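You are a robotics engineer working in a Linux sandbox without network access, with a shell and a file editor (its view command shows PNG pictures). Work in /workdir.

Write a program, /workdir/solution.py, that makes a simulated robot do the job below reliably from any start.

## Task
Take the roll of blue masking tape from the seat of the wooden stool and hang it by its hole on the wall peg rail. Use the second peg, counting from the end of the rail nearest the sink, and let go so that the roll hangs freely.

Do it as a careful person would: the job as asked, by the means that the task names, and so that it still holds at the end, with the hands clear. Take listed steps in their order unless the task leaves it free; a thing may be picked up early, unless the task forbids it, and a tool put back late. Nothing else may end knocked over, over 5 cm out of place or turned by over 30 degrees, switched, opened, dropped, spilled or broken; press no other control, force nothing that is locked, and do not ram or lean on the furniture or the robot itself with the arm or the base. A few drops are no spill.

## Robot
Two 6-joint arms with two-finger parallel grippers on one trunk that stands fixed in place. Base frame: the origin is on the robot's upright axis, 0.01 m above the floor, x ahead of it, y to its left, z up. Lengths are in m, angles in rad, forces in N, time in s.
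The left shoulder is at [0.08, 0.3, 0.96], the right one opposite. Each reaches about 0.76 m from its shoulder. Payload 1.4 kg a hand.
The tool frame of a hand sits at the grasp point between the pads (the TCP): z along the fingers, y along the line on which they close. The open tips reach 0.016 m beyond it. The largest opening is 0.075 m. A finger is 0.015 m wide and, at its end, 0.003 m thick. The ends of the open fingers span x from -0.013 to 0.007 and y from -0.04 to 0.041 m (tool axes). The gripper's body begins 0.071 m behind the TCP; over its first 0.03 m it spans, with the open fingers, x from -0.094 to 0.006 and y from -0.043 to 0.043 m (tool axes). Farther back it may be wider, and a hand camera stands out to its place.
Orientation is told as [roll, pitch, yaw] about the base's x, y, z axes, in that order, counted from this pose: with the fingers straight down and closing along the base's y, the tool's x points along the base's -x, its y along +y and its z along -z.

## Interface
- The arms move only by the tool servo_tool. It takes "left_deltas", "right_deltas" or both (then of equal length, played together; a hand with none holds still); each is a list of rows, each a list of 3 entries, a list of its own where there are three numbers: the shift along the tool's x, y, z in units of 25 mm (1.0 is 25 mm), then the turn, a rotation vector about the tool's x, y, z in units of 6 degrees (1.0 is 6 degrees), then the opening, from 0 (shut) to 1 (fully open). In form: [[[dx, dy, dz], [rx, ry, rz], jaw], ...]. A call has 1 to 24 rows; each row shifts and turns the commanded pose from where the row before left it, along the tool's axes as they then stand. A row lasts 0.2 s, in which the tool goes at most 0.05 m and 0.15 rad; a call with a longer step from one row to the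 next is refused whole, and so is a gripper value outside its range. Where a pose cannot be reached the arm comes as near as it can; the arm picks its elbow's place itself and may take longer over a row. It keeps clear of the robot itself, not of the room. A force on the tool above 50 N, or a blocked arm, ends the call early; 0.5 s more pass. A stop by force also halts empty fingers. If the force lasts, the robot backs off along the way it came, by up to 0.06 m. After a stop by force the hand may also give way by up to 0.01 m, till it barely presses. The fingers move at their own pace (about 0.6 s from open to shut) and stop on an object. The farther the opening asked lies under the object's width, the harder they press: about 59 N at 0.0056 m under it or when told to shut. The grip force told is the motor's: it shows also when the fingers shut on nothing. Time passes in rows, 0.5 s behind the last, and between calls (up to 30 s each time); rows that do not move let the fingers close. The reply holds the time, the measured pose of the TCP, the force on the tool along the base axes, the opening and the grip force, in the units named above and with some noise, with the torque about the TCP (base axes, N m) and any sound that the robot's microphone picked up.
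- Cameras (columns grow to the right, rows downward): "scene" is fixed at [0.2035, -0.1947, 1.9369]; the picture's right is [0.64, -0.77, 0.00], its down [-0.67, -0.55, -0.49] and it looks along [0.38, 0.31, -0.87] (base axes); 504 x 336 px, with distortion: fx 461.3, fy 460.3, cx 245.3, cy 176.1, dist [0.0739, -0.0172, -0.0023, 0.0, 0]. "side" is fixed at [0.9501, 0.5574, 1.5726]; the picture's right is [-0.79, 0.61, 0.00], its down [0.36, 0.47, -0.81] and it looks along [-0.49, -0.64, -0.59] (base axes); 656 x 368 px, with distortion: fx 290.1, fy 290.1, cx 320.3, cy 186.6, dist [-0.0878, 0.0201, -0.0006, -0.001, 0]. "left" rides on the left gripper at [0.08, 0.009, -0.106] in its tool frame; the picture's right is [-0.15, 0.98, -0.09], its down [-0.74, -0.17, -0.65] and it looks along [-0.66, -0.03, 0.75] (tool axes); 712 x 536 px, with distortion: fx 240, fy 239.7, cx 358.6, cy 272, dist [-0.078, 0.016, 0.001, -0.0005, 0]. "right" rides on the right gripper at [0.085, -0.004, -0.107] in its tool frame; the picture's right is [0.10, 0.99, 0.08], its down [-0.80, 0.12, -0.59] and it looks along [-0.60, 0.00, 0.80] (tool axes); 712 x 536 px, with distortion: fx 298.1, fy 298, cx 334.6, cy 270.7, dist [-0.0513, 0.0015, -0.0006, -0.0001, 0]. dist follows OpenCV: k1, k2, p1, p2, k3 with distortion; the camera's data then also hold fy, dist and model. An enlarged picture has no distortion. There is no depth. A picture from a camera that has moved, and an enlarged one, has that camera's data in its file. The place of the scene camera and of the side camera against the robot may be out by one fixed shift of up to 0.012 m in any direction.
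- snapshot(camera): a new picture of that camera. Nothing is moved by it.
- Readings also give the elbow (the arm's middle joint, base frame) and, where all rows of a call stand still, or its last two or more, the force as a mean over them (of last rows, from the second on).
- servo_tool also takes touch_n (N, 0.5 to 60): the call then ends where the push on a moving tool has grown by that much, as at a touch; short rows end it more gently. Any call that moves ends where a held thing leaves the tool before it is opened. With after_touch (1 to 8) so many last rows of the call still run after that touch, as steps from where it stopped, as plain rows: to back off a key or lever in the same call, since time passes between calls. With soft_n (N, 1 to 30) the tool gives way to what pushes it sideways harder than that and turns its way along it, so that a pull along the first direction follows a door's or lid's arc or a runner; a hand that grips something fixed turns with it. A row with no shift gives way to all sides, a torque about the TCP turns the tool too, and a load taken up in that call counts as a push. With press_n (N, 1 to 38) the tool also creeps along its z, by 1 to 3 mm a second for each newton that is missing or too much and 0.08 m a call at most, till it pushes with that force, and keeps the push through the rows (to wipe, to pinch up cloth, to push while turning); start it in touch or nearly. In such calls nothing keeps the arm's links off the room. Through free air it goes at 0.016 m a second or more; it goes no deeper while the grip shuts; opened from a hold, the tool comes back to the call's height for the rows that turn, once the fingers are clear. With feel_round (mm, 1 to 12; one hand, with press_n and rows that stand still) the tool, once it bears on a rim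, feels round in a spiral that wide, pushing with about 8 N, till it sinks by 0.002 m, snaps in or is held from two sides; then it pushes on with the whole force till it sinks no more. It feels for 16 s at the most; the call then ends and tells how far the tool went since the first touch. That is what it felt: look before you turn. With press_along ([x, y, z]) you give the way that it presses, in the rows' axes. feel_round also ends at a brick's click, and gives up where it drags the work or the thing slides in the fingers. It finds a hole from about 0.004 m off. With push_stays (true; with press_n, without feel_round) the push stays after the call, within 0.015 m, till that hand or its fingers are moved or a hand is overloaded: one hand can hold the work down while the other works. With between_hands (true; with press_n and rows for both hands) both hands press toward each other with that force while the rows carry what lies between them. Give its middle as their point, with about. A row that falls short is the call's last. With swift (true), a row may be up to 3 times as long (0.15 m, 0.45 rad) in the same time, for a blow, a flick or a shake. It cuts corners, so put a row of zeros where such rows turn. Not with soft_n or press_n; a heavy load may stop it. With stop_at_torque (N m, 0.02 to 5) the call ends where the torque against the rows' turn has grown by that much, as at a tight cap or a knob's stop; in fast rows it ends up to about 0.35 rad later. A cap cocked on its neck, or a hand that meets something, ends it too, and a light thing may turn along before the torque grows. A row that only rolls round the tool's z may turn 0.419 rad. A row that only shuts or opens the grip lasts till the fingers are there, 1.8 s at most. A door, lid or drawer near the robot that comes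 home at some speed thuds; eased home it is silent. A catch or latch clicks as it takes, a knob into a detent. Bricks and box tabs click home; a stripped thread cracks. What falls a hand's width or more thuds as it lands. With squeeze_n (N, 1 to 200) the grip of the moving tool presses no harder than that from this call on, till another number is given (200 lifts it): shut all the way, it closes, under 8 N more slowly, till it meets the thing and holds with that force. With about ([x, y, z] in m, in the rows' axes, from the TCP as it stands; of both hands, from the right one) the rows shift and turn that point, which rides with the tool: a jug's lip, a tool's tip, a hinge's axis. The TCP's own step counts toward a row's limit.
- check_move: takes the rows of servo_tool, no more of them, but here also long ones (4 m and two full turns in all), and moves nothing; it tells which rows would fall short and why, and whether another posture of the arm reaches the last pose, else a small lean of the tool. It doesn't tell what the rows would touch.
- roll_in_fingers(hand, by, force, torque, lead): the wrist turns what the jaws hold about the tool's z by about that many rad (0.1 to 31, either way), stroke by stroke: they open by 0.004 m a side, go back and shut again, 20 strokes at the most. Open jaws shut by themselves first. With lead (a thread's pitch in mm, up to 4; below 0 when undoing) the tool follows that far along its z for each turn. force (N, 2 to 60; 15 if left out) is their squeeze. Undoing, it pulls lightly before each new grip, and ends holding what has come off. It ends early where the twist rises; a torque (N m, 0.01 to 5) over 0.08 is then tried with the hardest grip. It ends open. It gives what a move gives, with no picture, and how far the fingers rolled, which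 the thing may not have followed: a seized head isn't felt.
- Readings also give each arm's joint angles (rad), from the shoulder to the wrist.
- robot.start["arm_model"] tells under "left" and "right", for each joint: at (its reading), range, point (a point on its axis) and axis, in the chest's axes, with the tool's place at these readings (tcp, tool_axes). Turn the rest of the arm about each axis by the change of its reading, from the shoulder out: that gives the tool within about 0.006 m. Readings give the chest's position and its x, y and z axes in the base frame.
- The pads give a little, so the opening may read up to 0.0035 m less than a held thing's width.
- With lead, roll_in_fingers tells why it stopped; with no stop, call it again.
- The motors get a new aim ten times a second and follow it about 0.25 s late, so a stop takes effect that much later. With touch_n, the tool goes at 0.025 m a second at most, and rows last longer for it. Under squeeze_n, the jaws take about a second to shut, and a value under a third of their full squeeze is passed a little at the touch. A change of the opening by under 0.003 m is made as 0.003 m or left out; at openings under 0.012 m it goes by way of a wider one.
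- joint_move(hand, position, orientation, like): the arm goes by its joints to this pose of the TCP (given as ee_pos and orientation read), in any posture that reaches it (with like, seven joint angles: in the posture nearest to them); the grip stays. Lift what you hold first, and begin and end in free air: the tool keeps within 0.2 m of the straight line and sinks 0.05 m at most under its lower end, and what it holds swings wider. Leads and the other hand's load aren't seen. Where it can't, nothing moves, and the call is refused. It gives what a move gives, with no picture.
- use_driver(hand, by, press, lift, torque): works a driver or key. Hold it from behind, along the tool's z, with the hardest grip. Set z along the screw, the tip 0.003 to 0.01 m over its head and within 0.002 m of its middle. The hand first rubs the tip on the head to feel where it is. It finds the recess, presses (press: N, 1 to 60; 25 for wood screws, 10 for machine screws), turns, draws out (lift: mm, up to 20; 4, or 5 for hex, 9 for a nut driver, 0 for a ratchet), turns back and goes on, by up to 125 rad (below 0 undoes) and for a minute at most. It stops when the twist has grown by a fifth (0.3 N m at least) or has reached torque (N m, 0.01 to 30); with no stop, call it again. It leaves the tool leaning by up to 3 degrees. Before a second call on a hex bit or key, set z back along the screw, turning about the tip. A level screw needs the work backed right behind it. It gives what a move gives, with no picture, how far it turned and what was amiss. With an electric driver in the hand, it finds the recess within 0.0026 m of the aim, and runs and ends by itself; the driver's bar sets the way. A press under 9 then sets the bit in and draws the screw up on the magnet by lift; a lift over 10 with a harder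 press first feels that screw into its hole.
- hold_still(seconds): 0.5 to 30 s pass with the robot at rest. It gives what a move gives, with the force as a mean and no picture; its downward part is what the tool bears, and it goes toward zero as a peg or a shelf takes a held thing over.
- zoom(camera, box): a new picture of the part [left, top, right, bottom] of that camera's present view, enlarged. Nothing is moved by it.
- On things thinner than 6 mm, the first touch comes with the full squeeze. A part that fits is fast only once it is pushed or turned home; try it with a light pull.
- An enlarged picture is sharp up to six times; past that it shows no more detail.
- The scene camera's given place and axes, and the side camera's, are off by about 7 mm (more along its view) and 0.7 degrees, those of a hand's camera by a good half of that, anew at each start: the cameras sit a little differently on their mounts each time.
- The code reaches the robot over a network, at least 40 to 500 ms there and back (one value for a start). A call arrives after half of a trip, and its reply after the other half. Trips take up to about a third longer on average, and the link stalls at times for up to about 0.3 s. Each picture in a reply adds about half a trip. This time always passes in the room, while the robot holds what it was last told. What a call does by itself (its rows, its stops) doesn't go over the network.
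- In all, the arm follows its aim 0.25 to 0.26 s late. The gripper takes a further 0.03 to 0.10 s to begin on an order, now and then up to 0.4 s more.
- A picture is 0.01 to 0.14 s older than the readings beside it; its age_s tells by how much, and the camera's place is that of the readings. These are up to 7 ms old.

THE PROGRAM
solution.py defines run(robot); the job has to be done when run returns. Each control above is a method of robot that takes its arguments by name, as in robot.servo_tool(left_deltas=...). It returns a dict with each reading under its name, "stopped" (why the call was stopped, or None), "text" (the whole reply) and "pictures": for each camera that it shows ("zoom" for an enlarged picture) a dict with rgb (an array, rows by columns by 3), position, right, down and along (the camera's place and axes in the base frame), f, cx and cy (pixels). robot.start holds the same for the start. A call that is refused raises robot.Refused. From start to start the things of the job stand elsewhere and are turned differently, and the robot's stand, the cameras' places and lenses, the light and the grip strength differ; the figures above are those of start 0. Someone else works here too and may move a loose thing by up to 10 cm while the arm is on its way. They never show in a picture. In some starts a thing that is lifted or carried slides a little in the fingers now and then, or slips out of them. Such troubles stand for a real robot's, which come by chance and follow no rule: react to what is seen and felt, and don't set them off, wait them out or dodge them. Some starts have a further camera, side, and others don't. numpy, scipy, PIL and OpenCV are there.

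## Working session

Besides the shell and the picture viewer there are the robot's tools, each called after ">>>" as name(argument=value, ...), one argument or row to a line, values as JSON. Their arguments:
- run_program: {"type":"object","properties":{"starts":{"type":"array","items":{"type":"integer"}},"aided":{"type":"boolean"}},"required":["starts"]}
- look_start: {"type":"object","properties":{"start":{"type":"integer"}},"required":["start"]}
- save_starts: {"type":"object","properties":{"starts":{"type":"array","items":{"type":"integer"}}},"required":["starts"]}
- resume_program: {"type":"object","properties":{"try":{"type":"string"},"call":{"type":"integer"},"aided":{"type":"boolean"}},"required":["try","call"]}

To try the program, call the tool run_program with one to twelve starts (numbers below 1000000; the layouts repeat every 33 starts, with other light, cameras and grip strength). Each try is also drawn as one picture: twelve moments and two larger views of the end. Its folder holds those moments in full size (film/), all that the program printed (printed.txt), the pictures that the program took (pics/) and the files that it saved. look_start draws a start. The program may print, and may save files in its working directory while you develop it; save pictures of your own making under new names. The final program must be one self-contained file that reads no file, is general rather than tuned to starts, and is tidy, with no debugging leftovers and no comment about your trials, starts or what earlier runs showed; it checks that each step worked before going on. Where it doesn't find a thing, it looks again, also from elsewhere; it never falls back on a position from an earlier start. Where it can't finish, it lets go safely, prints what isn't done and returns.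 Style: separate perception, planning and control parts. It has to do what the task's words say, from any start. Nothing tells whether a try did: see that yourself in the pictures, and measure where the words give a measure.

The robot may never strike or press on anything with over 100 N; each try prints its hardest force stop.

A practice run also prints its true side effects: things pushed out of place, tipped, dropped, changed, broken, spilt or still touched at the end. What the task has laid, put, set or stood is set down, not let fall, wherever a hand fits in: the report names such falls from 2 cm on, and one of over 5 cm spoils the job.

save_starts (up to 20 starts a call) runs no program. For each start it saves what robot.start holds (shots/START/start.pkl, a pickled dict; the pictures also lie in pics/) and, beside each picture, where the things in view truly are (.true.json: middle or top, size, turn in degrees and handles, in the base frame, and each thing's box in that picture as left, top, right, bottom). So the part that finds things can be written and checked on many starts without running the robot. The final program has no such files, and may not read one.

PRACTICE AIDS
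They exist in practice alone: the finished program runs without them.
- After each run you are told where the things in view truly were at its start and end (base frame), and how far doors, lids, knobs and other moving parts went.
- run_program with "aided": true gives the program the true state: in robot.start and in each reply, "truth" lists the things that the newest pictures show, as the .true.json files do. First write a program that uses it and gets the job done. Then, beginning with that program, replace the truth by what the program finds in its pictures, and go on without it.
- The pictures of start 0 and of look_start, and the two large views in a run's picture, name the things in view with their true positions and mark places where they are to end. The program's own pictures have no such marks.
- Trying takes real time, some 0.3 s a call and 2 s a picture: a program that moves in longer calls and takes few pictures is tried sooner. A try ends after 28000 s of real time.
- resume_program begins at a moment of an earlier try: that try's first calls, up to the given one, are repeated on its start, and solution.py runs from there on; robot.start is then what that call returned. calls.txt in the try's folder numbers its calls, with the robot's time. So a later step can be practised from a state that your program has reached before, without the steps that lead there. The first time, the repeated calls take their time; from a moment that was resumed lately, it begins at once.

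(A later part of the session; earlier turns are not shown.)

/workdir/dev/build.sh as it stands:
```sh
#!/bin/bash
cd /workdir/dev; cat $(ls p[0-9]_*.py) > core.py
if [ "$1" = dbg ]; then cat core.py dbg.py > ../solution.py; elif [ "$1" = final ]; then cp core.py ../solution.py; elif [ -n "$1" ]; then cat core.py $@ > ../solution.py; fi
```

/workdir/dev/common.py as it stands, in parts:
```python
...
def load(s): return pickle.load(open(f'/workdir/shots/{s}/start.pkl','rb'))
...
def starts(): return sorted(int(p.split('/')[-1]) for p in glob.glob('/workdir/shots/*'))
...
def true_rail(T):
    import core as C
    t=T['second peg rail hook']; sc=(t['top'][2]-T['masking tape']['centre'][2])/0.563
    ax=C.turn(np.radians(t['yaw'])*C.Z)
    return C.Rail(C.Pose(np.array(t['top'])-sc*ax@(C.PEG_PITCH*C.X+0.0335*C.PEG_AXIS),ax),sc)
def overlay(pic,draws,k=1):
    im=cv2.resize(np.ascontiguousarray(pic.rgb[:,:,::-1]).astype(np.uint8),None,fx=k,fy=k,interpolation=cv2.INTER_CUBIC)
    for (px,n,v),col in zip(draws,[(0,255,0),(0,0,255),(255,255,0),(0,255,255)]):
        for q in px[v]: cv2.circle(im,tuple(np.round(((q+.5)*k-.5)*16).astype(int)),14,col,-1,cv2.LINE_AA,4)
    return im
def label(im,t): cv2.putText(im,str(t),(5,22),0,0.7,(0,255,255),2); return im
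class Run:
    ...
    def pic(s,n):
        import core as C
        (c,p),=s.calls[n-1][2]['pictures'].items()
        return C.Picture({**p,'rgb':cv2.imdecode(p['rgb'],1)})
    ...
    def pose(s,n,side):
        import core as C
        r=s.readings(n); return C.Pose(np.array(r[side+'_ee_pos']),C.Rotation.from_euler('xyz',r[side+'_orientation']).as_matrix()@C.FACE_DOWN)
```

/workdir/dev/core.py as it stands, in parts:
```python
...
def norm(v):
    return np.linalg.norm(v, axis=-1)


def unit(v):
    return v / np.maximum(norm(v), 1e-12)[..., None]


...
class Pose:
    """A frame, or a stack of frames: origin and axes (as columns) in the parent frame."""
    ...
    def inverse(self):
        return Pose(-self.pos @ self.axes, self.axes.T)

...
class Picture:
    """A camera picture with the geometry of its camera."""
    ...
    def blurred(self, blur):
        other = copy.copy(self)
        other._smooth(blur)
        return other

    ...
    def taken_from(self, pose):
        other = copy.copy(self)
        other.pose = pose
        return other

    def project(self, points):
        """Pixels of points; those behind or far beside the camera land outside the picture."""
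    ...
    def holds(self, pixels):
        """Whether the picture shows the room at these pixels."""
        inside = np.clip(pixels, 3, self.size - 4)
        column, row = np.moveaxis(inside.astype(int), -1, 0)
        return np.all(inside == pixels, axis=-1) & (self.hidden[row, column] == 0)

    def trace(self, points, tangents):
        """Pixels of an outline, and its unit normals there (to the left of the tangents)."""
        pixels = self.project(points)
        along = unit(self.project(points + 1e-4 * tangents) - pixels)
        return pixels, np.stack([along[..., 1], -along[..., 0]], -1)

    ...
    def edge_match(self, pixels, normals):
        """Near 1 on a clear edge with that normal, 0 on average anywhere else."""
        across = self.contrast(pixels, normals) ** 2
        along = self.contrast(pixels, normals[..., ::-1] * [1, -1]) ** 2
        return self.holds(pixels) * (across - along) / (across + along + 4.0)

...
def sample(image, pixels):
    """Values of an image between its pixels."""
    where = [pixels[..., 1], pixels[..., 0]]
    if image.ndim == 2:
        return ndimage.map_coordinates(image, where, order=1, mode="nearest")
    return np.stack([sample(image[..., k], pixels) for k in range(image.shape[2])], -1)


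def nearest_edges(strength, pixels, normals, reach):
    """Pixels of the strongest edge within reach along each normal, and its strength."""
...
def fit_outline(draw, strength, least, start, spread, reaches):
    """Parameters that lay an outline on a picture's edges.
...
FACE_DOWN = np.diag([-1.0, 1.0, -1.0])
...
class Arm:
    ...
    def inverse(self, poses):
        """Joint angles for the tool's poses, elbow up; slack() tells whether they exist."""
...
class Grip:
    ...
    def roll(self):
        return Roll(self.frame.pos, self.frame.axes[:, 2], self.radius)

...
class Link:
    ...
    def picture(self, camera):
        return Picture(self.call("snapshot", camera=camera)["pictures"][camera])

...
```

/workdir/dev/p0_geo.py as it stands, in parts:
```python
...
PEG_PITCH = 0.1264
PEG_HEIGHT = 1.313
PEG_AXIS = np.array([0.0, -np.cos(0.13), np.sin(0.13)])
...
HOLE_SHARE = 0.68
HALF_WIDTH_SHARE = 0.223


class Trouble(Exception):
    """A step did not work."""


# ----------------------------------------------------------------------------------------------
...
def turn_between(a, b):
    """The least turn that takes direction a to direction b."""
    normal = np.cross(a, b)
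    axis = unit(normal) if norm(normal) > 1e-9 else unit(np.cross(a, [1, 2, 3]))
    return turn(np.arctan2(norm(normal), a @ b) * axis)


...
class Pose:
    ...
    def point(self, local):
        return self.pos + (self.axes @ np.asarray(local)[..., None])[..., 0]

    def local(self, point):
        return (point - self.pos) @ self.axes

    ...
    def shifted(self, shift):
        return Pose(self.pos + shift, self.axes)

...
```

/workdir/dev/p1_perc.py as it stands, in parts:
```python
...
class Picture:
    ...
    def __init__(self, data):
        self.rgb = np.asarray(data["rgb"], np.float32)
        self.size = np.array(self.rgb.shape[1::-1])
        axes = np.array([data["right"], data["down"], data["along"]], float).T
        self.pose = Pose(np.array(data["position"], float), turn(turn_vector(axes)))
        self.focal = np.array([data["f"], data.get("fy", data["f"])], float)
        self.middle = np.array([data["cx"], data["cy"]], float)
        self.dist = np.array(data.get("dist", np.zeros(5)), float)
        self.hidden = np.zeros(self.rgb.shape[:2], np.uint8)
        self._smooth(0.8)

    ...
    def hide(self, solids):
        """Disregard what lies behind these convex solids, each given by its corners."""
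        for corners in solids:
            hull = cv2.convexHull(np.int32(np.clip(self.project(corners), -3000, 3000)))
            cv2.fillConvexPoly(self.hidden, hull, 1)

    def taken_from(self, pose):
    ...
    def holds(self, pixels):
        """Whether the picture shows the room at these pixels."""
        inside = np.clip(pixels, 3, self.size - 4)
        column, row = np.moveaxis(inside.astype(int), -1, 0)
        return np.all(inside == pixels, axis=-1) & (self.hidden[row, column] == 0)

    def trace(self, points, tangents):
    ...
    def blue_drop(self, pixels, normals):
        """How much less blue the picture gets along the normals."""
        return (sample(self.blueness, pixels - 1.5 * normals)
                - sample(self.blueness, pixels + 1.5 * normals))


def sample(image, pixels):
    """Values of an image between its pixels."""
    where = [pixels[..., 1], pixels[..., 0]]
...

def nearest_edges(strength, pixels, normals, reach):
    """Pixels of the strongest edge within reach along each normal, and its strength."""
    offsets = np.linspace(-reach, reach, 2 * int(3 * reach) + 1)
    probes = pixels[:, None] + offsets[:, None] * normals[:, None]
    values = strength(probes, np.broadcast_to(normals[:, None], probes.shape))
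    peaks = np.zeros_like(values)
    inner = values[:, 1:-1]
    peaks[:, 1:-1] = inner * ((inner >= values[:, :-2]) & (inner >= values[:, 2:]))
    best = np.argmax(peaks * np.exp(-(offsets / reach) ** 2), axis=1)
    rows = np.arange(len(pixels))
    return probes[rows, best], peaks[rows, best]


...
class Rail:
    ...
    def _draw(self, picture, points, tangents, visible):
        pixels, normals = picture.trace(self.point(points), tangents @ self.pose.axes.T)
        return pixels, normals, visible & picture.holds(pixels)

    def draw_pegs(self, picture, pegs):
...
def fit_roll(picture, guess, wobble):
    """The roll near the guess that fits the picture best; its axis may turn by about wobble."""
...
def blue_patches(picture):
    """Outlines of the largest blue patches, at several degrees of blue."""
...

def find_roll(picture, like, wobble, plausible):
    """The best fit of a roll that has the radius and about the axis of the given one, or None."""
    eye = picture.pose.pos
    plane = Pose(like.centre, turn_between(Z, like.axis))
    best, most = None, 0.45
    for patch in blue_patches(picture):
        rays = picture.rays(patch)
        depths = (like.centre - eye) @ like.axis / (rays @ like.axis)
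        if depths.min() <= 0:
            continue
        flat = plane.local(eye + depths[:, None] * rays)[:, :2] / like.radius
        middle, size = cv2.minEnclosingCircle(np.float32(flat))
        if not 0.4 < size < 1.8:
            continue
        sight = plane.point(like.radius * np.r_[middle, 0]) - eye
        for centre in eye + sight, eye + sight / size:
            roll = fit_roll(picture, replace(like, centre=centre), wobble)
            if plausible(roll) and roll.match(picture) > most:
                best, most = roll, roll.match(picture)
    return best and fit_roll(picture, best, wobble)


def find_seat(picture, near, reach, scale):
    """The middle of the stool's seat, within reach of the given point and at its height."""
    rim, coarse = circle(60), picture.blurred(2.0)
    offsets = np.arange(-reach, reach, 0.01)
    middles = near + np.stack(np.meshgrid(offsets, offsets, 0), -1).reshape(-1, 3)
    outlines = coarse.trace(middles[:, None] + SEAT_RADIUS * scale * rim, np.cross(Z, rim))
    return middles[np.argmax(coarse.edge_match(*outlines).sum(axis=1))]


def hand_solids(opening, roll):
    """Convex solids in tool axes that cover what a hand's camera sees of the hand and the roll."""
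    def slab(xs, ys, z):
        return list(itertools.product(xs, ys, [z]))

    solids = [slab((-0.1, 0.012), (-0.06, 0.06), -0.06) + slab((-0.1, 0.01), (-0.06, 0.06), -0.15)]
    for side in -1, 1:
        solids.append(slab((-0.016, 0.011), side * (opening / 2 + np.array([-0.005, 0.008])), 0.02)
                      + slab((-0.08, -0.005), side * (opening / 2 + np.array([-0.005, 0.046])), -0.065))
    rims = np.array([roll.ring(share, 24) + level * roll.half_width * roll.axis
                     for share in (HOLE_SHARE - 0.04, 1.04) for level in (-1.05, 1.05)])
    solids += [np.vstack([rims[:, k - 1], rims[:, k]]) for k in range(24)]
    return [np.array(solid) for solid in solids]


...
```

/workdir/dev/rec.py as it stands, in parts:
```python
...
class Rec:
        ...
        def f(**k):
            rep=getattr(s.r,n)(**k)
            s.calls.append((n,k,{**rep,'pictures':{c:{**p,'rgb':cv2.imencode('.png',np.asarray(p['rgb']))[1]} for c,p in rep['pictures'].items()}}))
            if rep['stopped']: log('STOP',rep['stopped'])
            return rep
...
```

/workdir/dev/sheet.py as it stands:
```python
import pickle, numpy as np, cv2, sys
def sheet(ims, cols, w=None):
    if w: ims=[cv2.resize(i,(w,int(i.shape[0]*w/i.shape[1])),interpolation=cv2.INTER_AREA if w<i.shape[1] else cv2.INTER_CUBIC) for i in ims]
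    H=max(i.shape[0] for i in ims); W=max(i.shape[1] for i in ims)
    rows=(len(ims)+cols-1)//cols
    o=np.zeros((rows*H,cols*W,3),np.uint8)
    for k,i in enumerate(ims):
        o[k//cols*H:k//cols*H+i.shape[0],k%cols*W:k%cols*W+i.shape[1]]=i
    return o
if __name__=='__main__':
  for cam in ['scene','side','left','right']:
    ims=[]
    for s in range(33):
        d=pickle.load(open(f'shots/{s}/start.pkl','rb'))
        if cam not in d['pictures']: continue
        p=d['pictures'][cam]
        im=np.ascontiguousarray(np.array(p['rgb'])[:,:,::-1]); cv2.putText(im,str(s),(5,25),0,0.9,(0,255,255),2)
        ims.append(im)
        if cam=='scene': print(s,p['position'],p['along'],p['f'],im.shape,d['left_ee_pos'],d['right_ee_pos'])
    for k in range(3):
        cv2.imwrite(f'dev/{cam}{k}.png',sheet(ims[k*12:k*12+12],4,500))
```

View /workdir/dev/a.png

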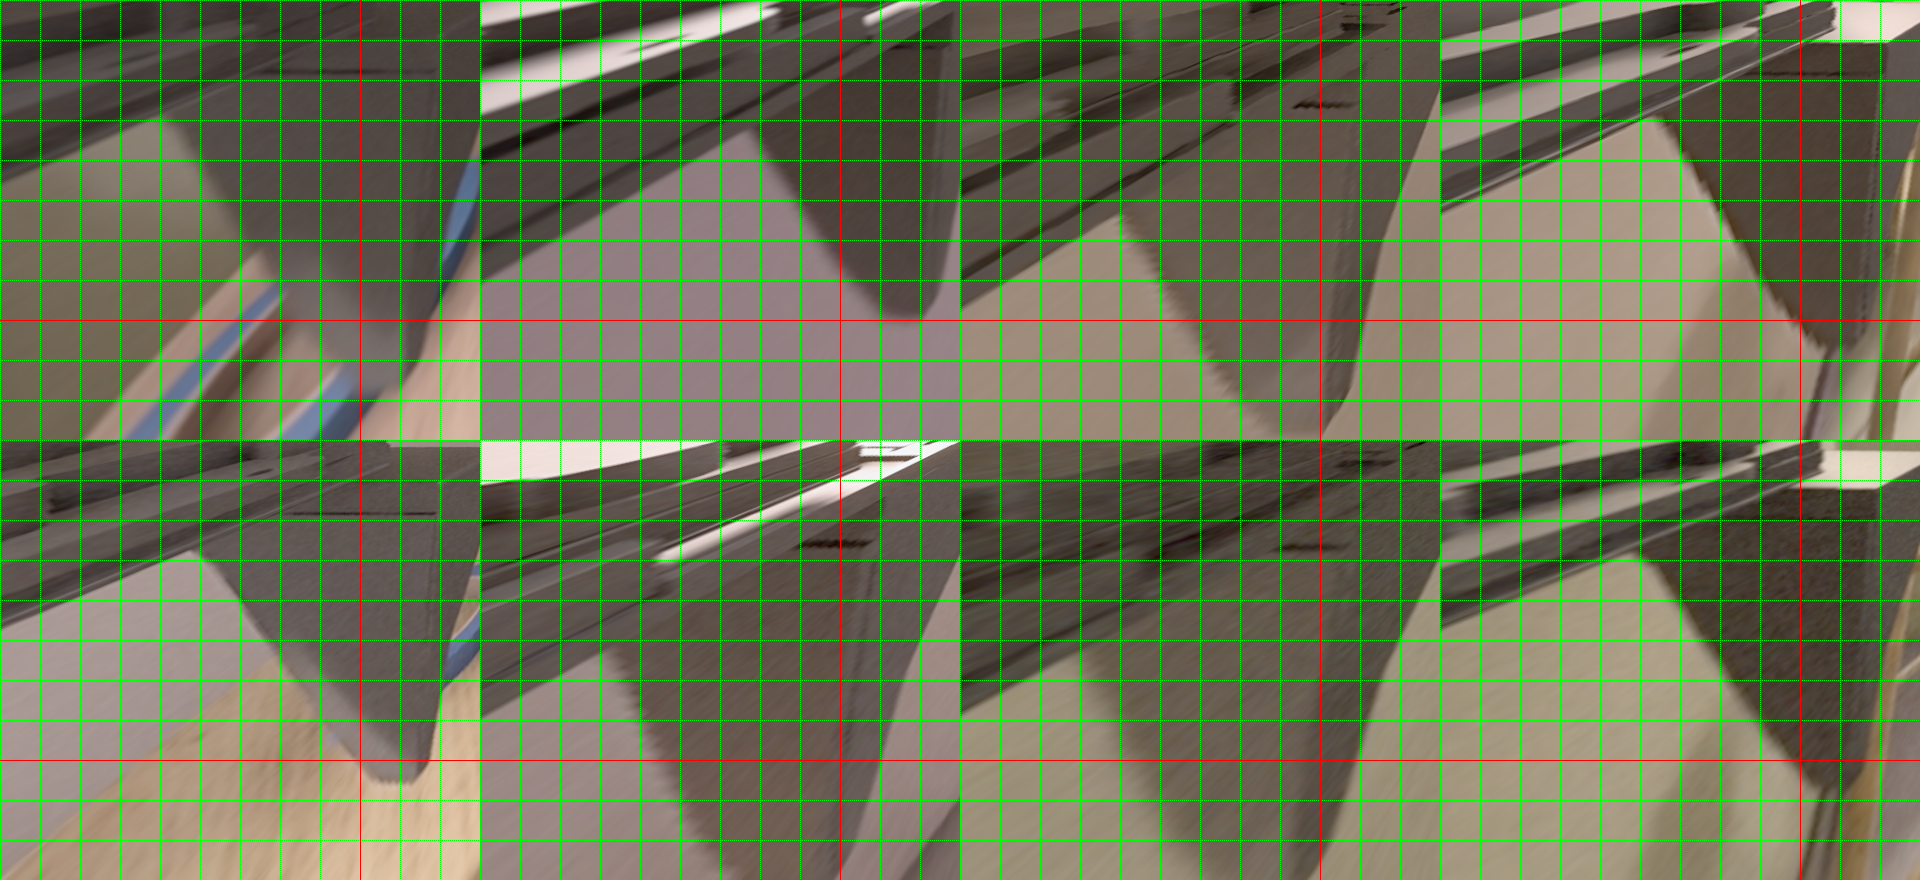

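```bash
cd /workdir/dev && cat > x_fing.py <<'E'
from common import *; from core import *; import sys
from scipy.optimize import least_squares
E0=np.array([[[-0.008,0,0.013],[-0.033,0,-0.025]],[[0.004,0.017,-0.025],[0.003,0.003,0.013]]])
def draw(pic,E,op,shift):
    pts=np.concatenate([np.linspace(a,b,12) for a,b in E])+op/2*Y; tan=np.repeat(unit(E[:,1]-E[:,0]),12,0)
    m=np.array([1,-1,1]); pts=np.vstack([pts,pts*m]); tan=np.vstack([-tan,tan*m])
    px,n=pic.trace(pts-shift[...,None,:],tan); return px,n,pic.holds(px)
def rise(pic):
    g=pic.log_colour.mean(2); return lambda px,n: sample(g,px+1.5*n)-sample(g,px-1.5*n)
def fit(pic,E,op):
    S=np.random.default_rng(0).normal(size=(3000,3))*0.006; co=pic.blurred(1.5); px,n,v=draw(co,E,op,S)
    sc=(co.edge_match(px,n)*(rise(co)(px,n)>0)).mean(1)-0.01*(norm(S)/0.006)**2
    s=fit_outline(lambda p:draw(pic,E,op,p),rise(pic),0.05,S[sc.argmax()],np.full(3,0.02),(5,3,2))
    return s,pic.edge_match(*draw(pic,E,op,s)[:2]).mean()
pics=[]
for s in starts():
    d=load(s)
    for side in 'left','right':
        pic=Picture(d['pictures'][side]); P=Pose(np.array(d[side+'_ee_pos']),Rotation.from_euler('xyz',d[side+'_orientation']).as_matrix()@FACE_DOWN)
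        pics.append(pic.taken_from(P.inverse()@pic.pose))
E=E0
for it in range(4):
    F=[fit(p,E,0.075) for p in pics]; q=np.array([f[1] for f in F]); S=np.array([f[0] for f in F]); good=np.flatnonzero(q>np.percentile(q,25))
    print(np.percentile(q,[0,5,25,50,90]),S[good].mean(0),S[good].std(0))
    obs=[]
    for k in good:
        px,n,v=draw(pics[k],E,0.075,S[k]); e,val=nearest_edges(rise(pics[k]),px,n,4 if it<2 else 2); obs.append((e,n,val>0.1))
    def shape(x): D=E0.copy(); D[0,:,0]+=x[:2]; D[1,:,:2]+=x[2:6].reshape(2,2); D[0,:,1]+=x[6]; return D
    def res(x): return np.concatenate([((draw(pics[k],shape(x),0.075,s)[0]-e)*n).sum(1)*w for k,s,(e,n,w) in zip(good,x[7:].reshape(-1,3),obs)]+[x[7:]/0.004,x[:7]/0.004])
    r=least_squares(res,np.r_[np.zeros(7),S[good].ravel()],loss='soft_l1',x_scale=1e-3,max_nfev=8); E=shape(r.x); print(E.reshape(4,3),np.median(abs(r.fun)))
F=[fit(p,E,0.075) for p in pics]; order=np.argsort([f[1] for f in F]); ims=[]
for k in list(order[:16])+list(order[20::11]):
    p=pics[k]; im=overlay(p,[draw(p,E,0.075,F[k][0]),draw(p,E,0.075,np.zeros(3))]); c=p.project(np.zeros(3)).astype(int)
    ims.append(label(np.ascontiguousarray(im[c[1]-70:c[1]+130,c[0]-160:c[0]+160]),f'{F[k][1]:.2f} {(F[k][0]*1000).round()}'))
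cv2.imwrite('a.png',sheet(ims,6,320))
E
OMP_NUM_THREADS=1 python x_fing.py
```

```text
[0.6925 0.7717 0.8441 0.8739 0.9221] [0.0004 0.0002 0.0015] [0.0036 0.0026 0.0038]
[[-0.0072  0.0001  0.013 ]
 [-0.0335  0.0001 -0.025 ]
 [ 0.0073  0.0116 -0.025 ]
 [ 0.0062  0.0001  0.013 ]] 0.3722980888214134
[0.6518 0.7784 0.8192 0.8403 0.878 ] [-0.      0.     -0.0005] [0.0033 0.0025 0.004 ]
[[-0.0069 -0.      0.013 ]
 [-0.0336 -0.     -0.025 ]
 [ 0.0076  0.0106 -0.025 ]
 [ 0.0071  0.0013  0.013 ]] 0.3898049310936221
[0.8013 0.8444 0.8962 0.9223 0.9464] [-0.0006 -0.0001  0.0001] [0.003  0.0026 0.0038]
[[-0.0059 -0.0001  0.013 ]
 [-0.0326 -0.0001 -0.025 ]
 [ 0.0082  0.01   -0.025 ]
 [ 0.0075  0.0015  0.013 ]] 0.3778644998281476
[0.8233 0.8593 0.907  0.9268 0.9526] [-0.     -0.0001 -0.0002] [0.003  0.0027 0.004 ]
[[-0.0054 -0.0003  0.013 ]
 [-0.0322 -0.0003 -0.025 ]
 [ 0.0085  0.0094 -0.025 ]
 [ 0.0075  0.0015  0.013 ]] 0.3497641588980259
```

View /workdir/dev/a.png

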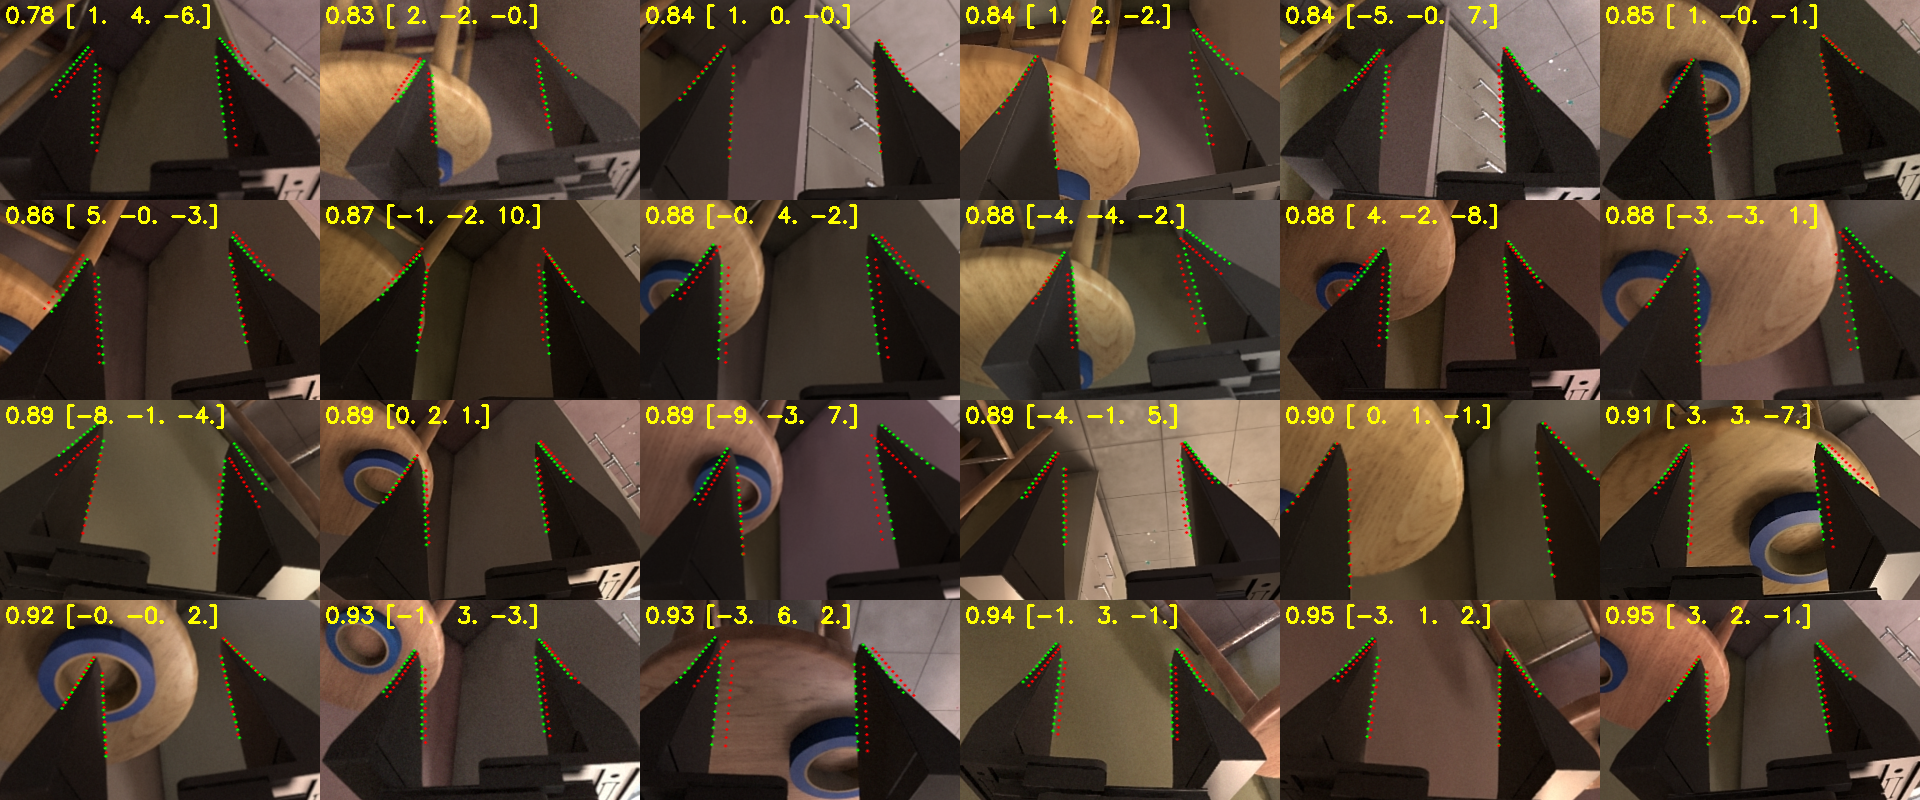

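```bash
cd /workdir/dev && mkdir -p old && cp p?_*.py old/ && python - <<'E'
import re
def sub(f,a,b,n=1):
    s=open(f).read(); assert s.count(a)>=1,(f,a); open(f,'w').write(s.replace(a,b) if n==0 else s.replace(a,b,n))
# geometry
sub('p0_geo.py','PEG_HEIGHT = 1.313','PEG_HEIGHT = 1.305')
sub('p0_geo.py','''HALF_WIDTH_SHARE = 0.223
''','''HALF_WIDTH_SHARE = 0.223

# The end of the finger on the +y side, in tool axes with the jaws shut: its slanting edge, its
# tip and its straight edge.
FINGER = np.array([[-0.0322, -0.0003, -0.025], [-0.0054, -0.0003, 0.013], [-0.001, 0.0, 0.016],
                   [0.004, 0.0, 0.016], [0.0075, 0.0015, 0.013], [0.0085, 0.0094, -0.025]])
''')
# perception
f='p1_perc.py'
sub(f,"self.hidden = np.zeros(self.rgb.shape[:2], np.uint8)","self.sight_range = np.full(self.rgb.shape[:2], 99, np.float32)")
sub(f,'''        for corners in solids:
            hull = cv2.convexHull(np.int32(np.clip(self.project(corners), -3000, 3000)))
            cv2.fillConvexPoly(self.hidden, hull, 1)
''','''        def distance(corners):
            return float(norm(corners - self.pose.pos).min())

        for corners in sorted(solids, key=distance, reverse=True):
            hull = cv2.convexHull(np.int32(np.clip(self.project(corners), -3000, 3000)))
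            cv2.fillConvexPoly(self.sight_range, hull, distance(corners))
''')
sub(f,'''        """Whether the picture shows the room at these pixels."""
        inside = np.clip(pixels, 3, self.size - 4)
        column, row = np.moveaxis(inside.astype(int), -1, 0)
        return np.all(inside == pixels, axis=-1) & (self.hidden[row, column] == 0)
''','''        return np.all((pixels >= 3) & (pixels <= self.size - 4), axis=-1)

    def shows(self, points, pixels):
        """Whether points, which lie at these pixels, are in the picture and not hidden."""
        column, row = np.moveaxis(np.clip(pixels, 0, self.size - 1).astype(int), -1, 0)
        return self.holds(pixels) & (norm(points - self.pose.pos) < self.sight_range[row, column])
''')
sub(f,'''        """How much less blue the picture gets along the normals."""
        return (sample(self.blueness, pixels - 1.5 * normals)
                - sample(self.blueness, pixels + 1.5 * normals))
''','''        """How much less blue the picture gets along the normals."""
        return -rise(self.blueness, pixels, normals)

    def brightening(self, pixels, normals):
        """How much brighter the picture gets along the normals."""
        return rise(self.log_colour, pixels, normals).mean(axis=-1)
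''')
sub(f,'''def nearest_edges(''','''def rise(image, pixels, normals):
    return sample(image, pixels + 1.5 * normals) - sample(image, pixels - 1.5 * normals)


def nearest_edges(''')
sub(f,'''        pixels, normals = picture.trace(self.point(points), tangents @ self.pose.axes.T)
        return pixels, normals, visible & picture.holds(pixels)
''','''        points = self.point(points)
        pixels, normals = picture.trace(points, tangents @ self.pose.axes.T)
        return pixels, normals, visible & picture.shows(points, pixels)
''')
s=open(f).read()
a=s.index('def find_roll('); b=s.index('def find_seat(')
s=s[:a]+'''def roll_guesses(picture, like):
    """Middles at which a roll with the radius and axis of the given one may lie."""
    eye = picture.pose.pos
    plane = Pose(like.centre, turn_between(Z, like.axis))
    yield like.centre
    for patch in blue_patches(picture):
        rays = picture.rays(patch)
        depths = (like.centre - eye) @ like.axis / (rays @ like.axis)
        if depths.min() > 0:
            flat = plane.local(eye + depths[:, None] * rays)[:, :2] / like.radius
            middle, size = cv2.minEnclosingCircle(np.float32(flat))
            if 0.4 < size < 1.8:
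                sight = plane.point(like.radius * np.r_[middle, 0]) - eye
                yield from (eye + sight, eye + sight / size)


def find_roll(picture, like, wobble, plausible):
    """The best fit of a roll that has the radius and about the axis of the given one, or None."""
    fits = [fit_roll(picture, replace(like, centre=centre), wobble)
            for centre in roll_guesses(picture, like)]
    fits = [roll for roll in fits if plausible(roll) and roll.match(picture) > 0.45]
    if not fits:
        return None
    return fit_roll(picture, max(fits, key=lambda roll: roll.match(picture)), wobble)


'''+s[b:]
s=s.replace('''def hand_solids(''','''def find_camera_mount(picture, opening):
    """A hand camera's pose in tool axes, corrected by where its picture shows the fingers."""
    edges = np.linspace(FINGER[[0, 4]], FINGER[[1, 5]], 12).reshape(-1, 3) + opening / 2 * Y
    along = np.tile(unit(FINGER[[1, 4]] - FINGER[[0, 5]]), (12, 1))
    points = np.vstack([edges, edges * [1, -1, 1]])
    tangents = np.vstack([-along, along * [1, -1, 1]]) * np.tile([[1], [-1]], (24, 1))

    def draw(shift):
        pixels, normals = picture.trace(points - shift[..., None, :], tangents)
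        return pixels, normals, picture.holds(pixels)

    coarse = picture.blurred(1.5)
    shifts = np.random.default_rng(0).normal(size=(3000, 3)) * 0.006
    outlines = draw(shifts)[:2]
    match = (coarse.edge_match(*outlines) * (coarse.brightening(*outlines) > 0)).mean(axis=1)
    shift = fit_outline(draw, picture.brightening, 0.05,
                        shifts[np.argmax(match - 300 * norm(shifts) ** 2)],
                        np.full(3, 0.02), (5, 3, 2))
    seen = picture.edge_match(*draw(shift)[:2]).mean() > 0.6
    return picture.pose.shifted(shift) if seen else picture.pose


def hand_solids(''')
open(f,'w').write(s)
sub('common.py',"np.array(t['top'])-sc*ax@(C.PEG_PITCH*C.X+0.0335*C.PEG_AXIS)","np.array(t['top'])-sc*ax@(C.PEG_PITCH*C.X+0.0335*C.PEG_AXIS+0.008*C.Z)")
E
./build.sh; cat > t_mount.py <<'E'
from common import *; from core import *
S=[]
for s in starts():
    d=load(s)
    for side in 'left','right':
        pic=Picture(d['pictures'][side]); P=Pose(np.array(d[side+'_ee_pos']),Rotation.from_euler('xyz',d[side+'_orientation']).as_matrix()@FACE_DOWN)
        pic=pic.taken_from(P.inverse()@pic.pose); sh=find_camera_mount(pic,0.075).pos-pic.pose.pos
        edges = np.linspace(FINGER[[0, 4]], FINGER[[1, 5]], 12).reshape(-1, 3) + 0.075 / 2 * Y
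        along = np.tile(unit(FINGER[[1, 4]] - FINGER[[0, 5]]), (12, 1))
        b=pic.brightening(*pic.trace(np.vstack([edges, edges * [1, -1, 1]])-sh,np.vstack([-along, along * [1, -1, 1]]) * np.tile([[1], [-1]], (24, 1))))
        S.append(np.r_[sh,b.reshape(2,12,2).mean(1).ravel()])
        if s in (0,1,21,33): print(s,side,S[-1])
S=np.array(S); print(S.mean(0),S.std(0),(norm(S[:,:3])==0).sum())
E
OMP_NUM_THREADS=1 python t_mount.py
```

```text
0 left [ 0.      0.      0.     -0.5856 -0.4271 -0.4383 -0.4162]
0 right [ 0.      0.      0.     -0.5329 -0.7548 -0.0042  0.0336]
1 left [ 0.      0.      0.     -0.3712 -0.0065 -0.0766  0.1369]
1 right [ 0.      0.      0.     -0.367  -0.0089 -0.5785  0.0072]
21 left [ 0.      0.      0.     -0.2912 -0.191  -0.0222 -0.7073]
21 right [ 0.      0.      0.     -0.0372 -0.0579 -0.5146  0.0605]
33 left [ 0.      0.      0.      0.0036  0.0251 -0.2621  0.0864]
33 right [ 0.      0.      0.     -0.0106  0.0222 -0.1654 -0.5675]
[ 0.0004  0.0001  0.0001 -0.2556 -0.1481 -0.154  -0.1387] [0.0021 0.0006 0.0009 0.3157 0.2345 0.2418 0.268 ] 103
```

```bash
cd /workdir/dev && cat > ed.py <<'E'
def sub(f,a,b):
    s=open(f).read(); assert s.count(a)==1,(f,s.count(a),a); open(f,'w').write(s.replace(a,b))
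def between(f,a,b,new):
    s=open(f).read(); i=s.index(a); j=s.index(b,i) if b else len(s); open(f,'w').write(s[:i]+new+s[j:])
E
python - <<'E'
from ed import *
sub('p1_perc.py',"unit(FINGER[[1, 4]] - FINGER[[0, 5]])","unit(FINGER[[1, 5]] - FINGER[[0, 4]])")
sub('p1_perc.py',"np.vstack([-along, along * [1, -1, 1]]) * np.tile([[1], [-1]], (24, 1))","np.vstack([along, along * [-1, 1, -1]])")
E
./build.sh; OMP_NUM_THREADS=1 python t_mount.py | cut -c1-150; cat t_rail.py t_roll.py
```

```text
0 left [ 0.0011 -0.0001 -0.001  -0.6066 -0.4821 -0.5733 -0.4342]
0 right [-0.0017  0.0015  0.0017 -1.0021 -0.8293 -0.5896 -0.687 ]
1 left [ 0.0047 -0.0001 -0.0026 -0.6352 -0.4598 -0.2714 -0.8641]
1 right [ 0.0043  0.0004  0.0022 -0.7826 -0.4279 -0.5954 -0.7169]
21 left [-0.0004  0.0011  0.0026 -0.45   -0.4726 -0.4388 -0.9997]
21 right [-0.0083 -0.0007 -0.0033 -0.8554 -0.2108 -0.5182 -0.5119]
33 left [-0.0089 -0.0028  0.0068 -0.7582 -0.5394 -0.3087 -0.3622]
33 right [ 0.0035  0.002  -0.0024 -0.9179 -0.4755 -0.4846 -0.6072]
[-0.0002  0.      0.0002 -0.7591 -0.5985 -0.5095 -0.6592] [0.0033 0.0026 0.004  0.2443 0.3021 0.2594 0.2552] 0
from common import *; from core import *; import time,sys
from multiprocessing import Pool
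def one(s):
    d=load(s); tr=true_rail(truth(s)); p=Picture(d['pictures']['scene']); t=time.time()
    r=find_peg_line(p)
    if r is None: return s,None
    r,m=count_pegs(r,[p])
    e=tr.pose.axes.T@(r.on_peg(1,0.0335)-tr.on_peg(1,0.0335))
    return s,np.r_[e*1000,np.degrees(tr.pose.step_to(r.pose)[5]),100*(r.scale/tr.scale-1),m,time.time()-t],r.evidence(p,range(-2,7))
if __name__=='__main__':
    np.set_printoptions(precision=2)
    E=[]
    for o in Pool(2).map(one,starts()):
        if o[1] is None: print(o); continue
        if len(sys.argv)>1 or o[1][5]<0.1 or np.abs(o[1][:3]).max()>30: print(*o)
        if np.abs(o[1][:3]).max()<50: E.append(o[1])
    print(len(E),np.mean(E,0),np.std(E,0),np.abs(E).max(0))
from common import *; from core import *; import time,sys
from multiprocessing import Pool
def one(s):
    d=load(s); T=truth(s); tr=true_rail(T); p=Picture(d['pictures'][sys.argv[1]]); t=time.time()
    r=find_roll(p,Roll(np.array([0,0,0.75]),Z,ROLL_RADIUS*tr.scale),0.01 if sys.argv[1] in('scene','side') else 0.1,lambda r:0.5<r.centre[2]<1.0)
    if r is None: return s,None
    e=r.centre-T['masking tape']['centre']
    return s,np.r_[e*1000,r.match(p),np.degrees(r.axis[:2]),time.time()-t]
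if __name__=='__main__':
    np.set_printoptions(precision=2)
    E=[]
    for o in Pool(2).map(one,starts()):
        if o[1] is None: print(o[0],end=' '); continue
        if len(sys.argv)>2 or np.abs(o[1][:3]).max()>50: print(*o)
        if np.abs(o[1][:3]).max()<80: E.append(o[1])
    print('\n',len(E),np.mean(E,0),np.std(E,0),np.min(E,0),np.max(E,0),sep='\n')
```

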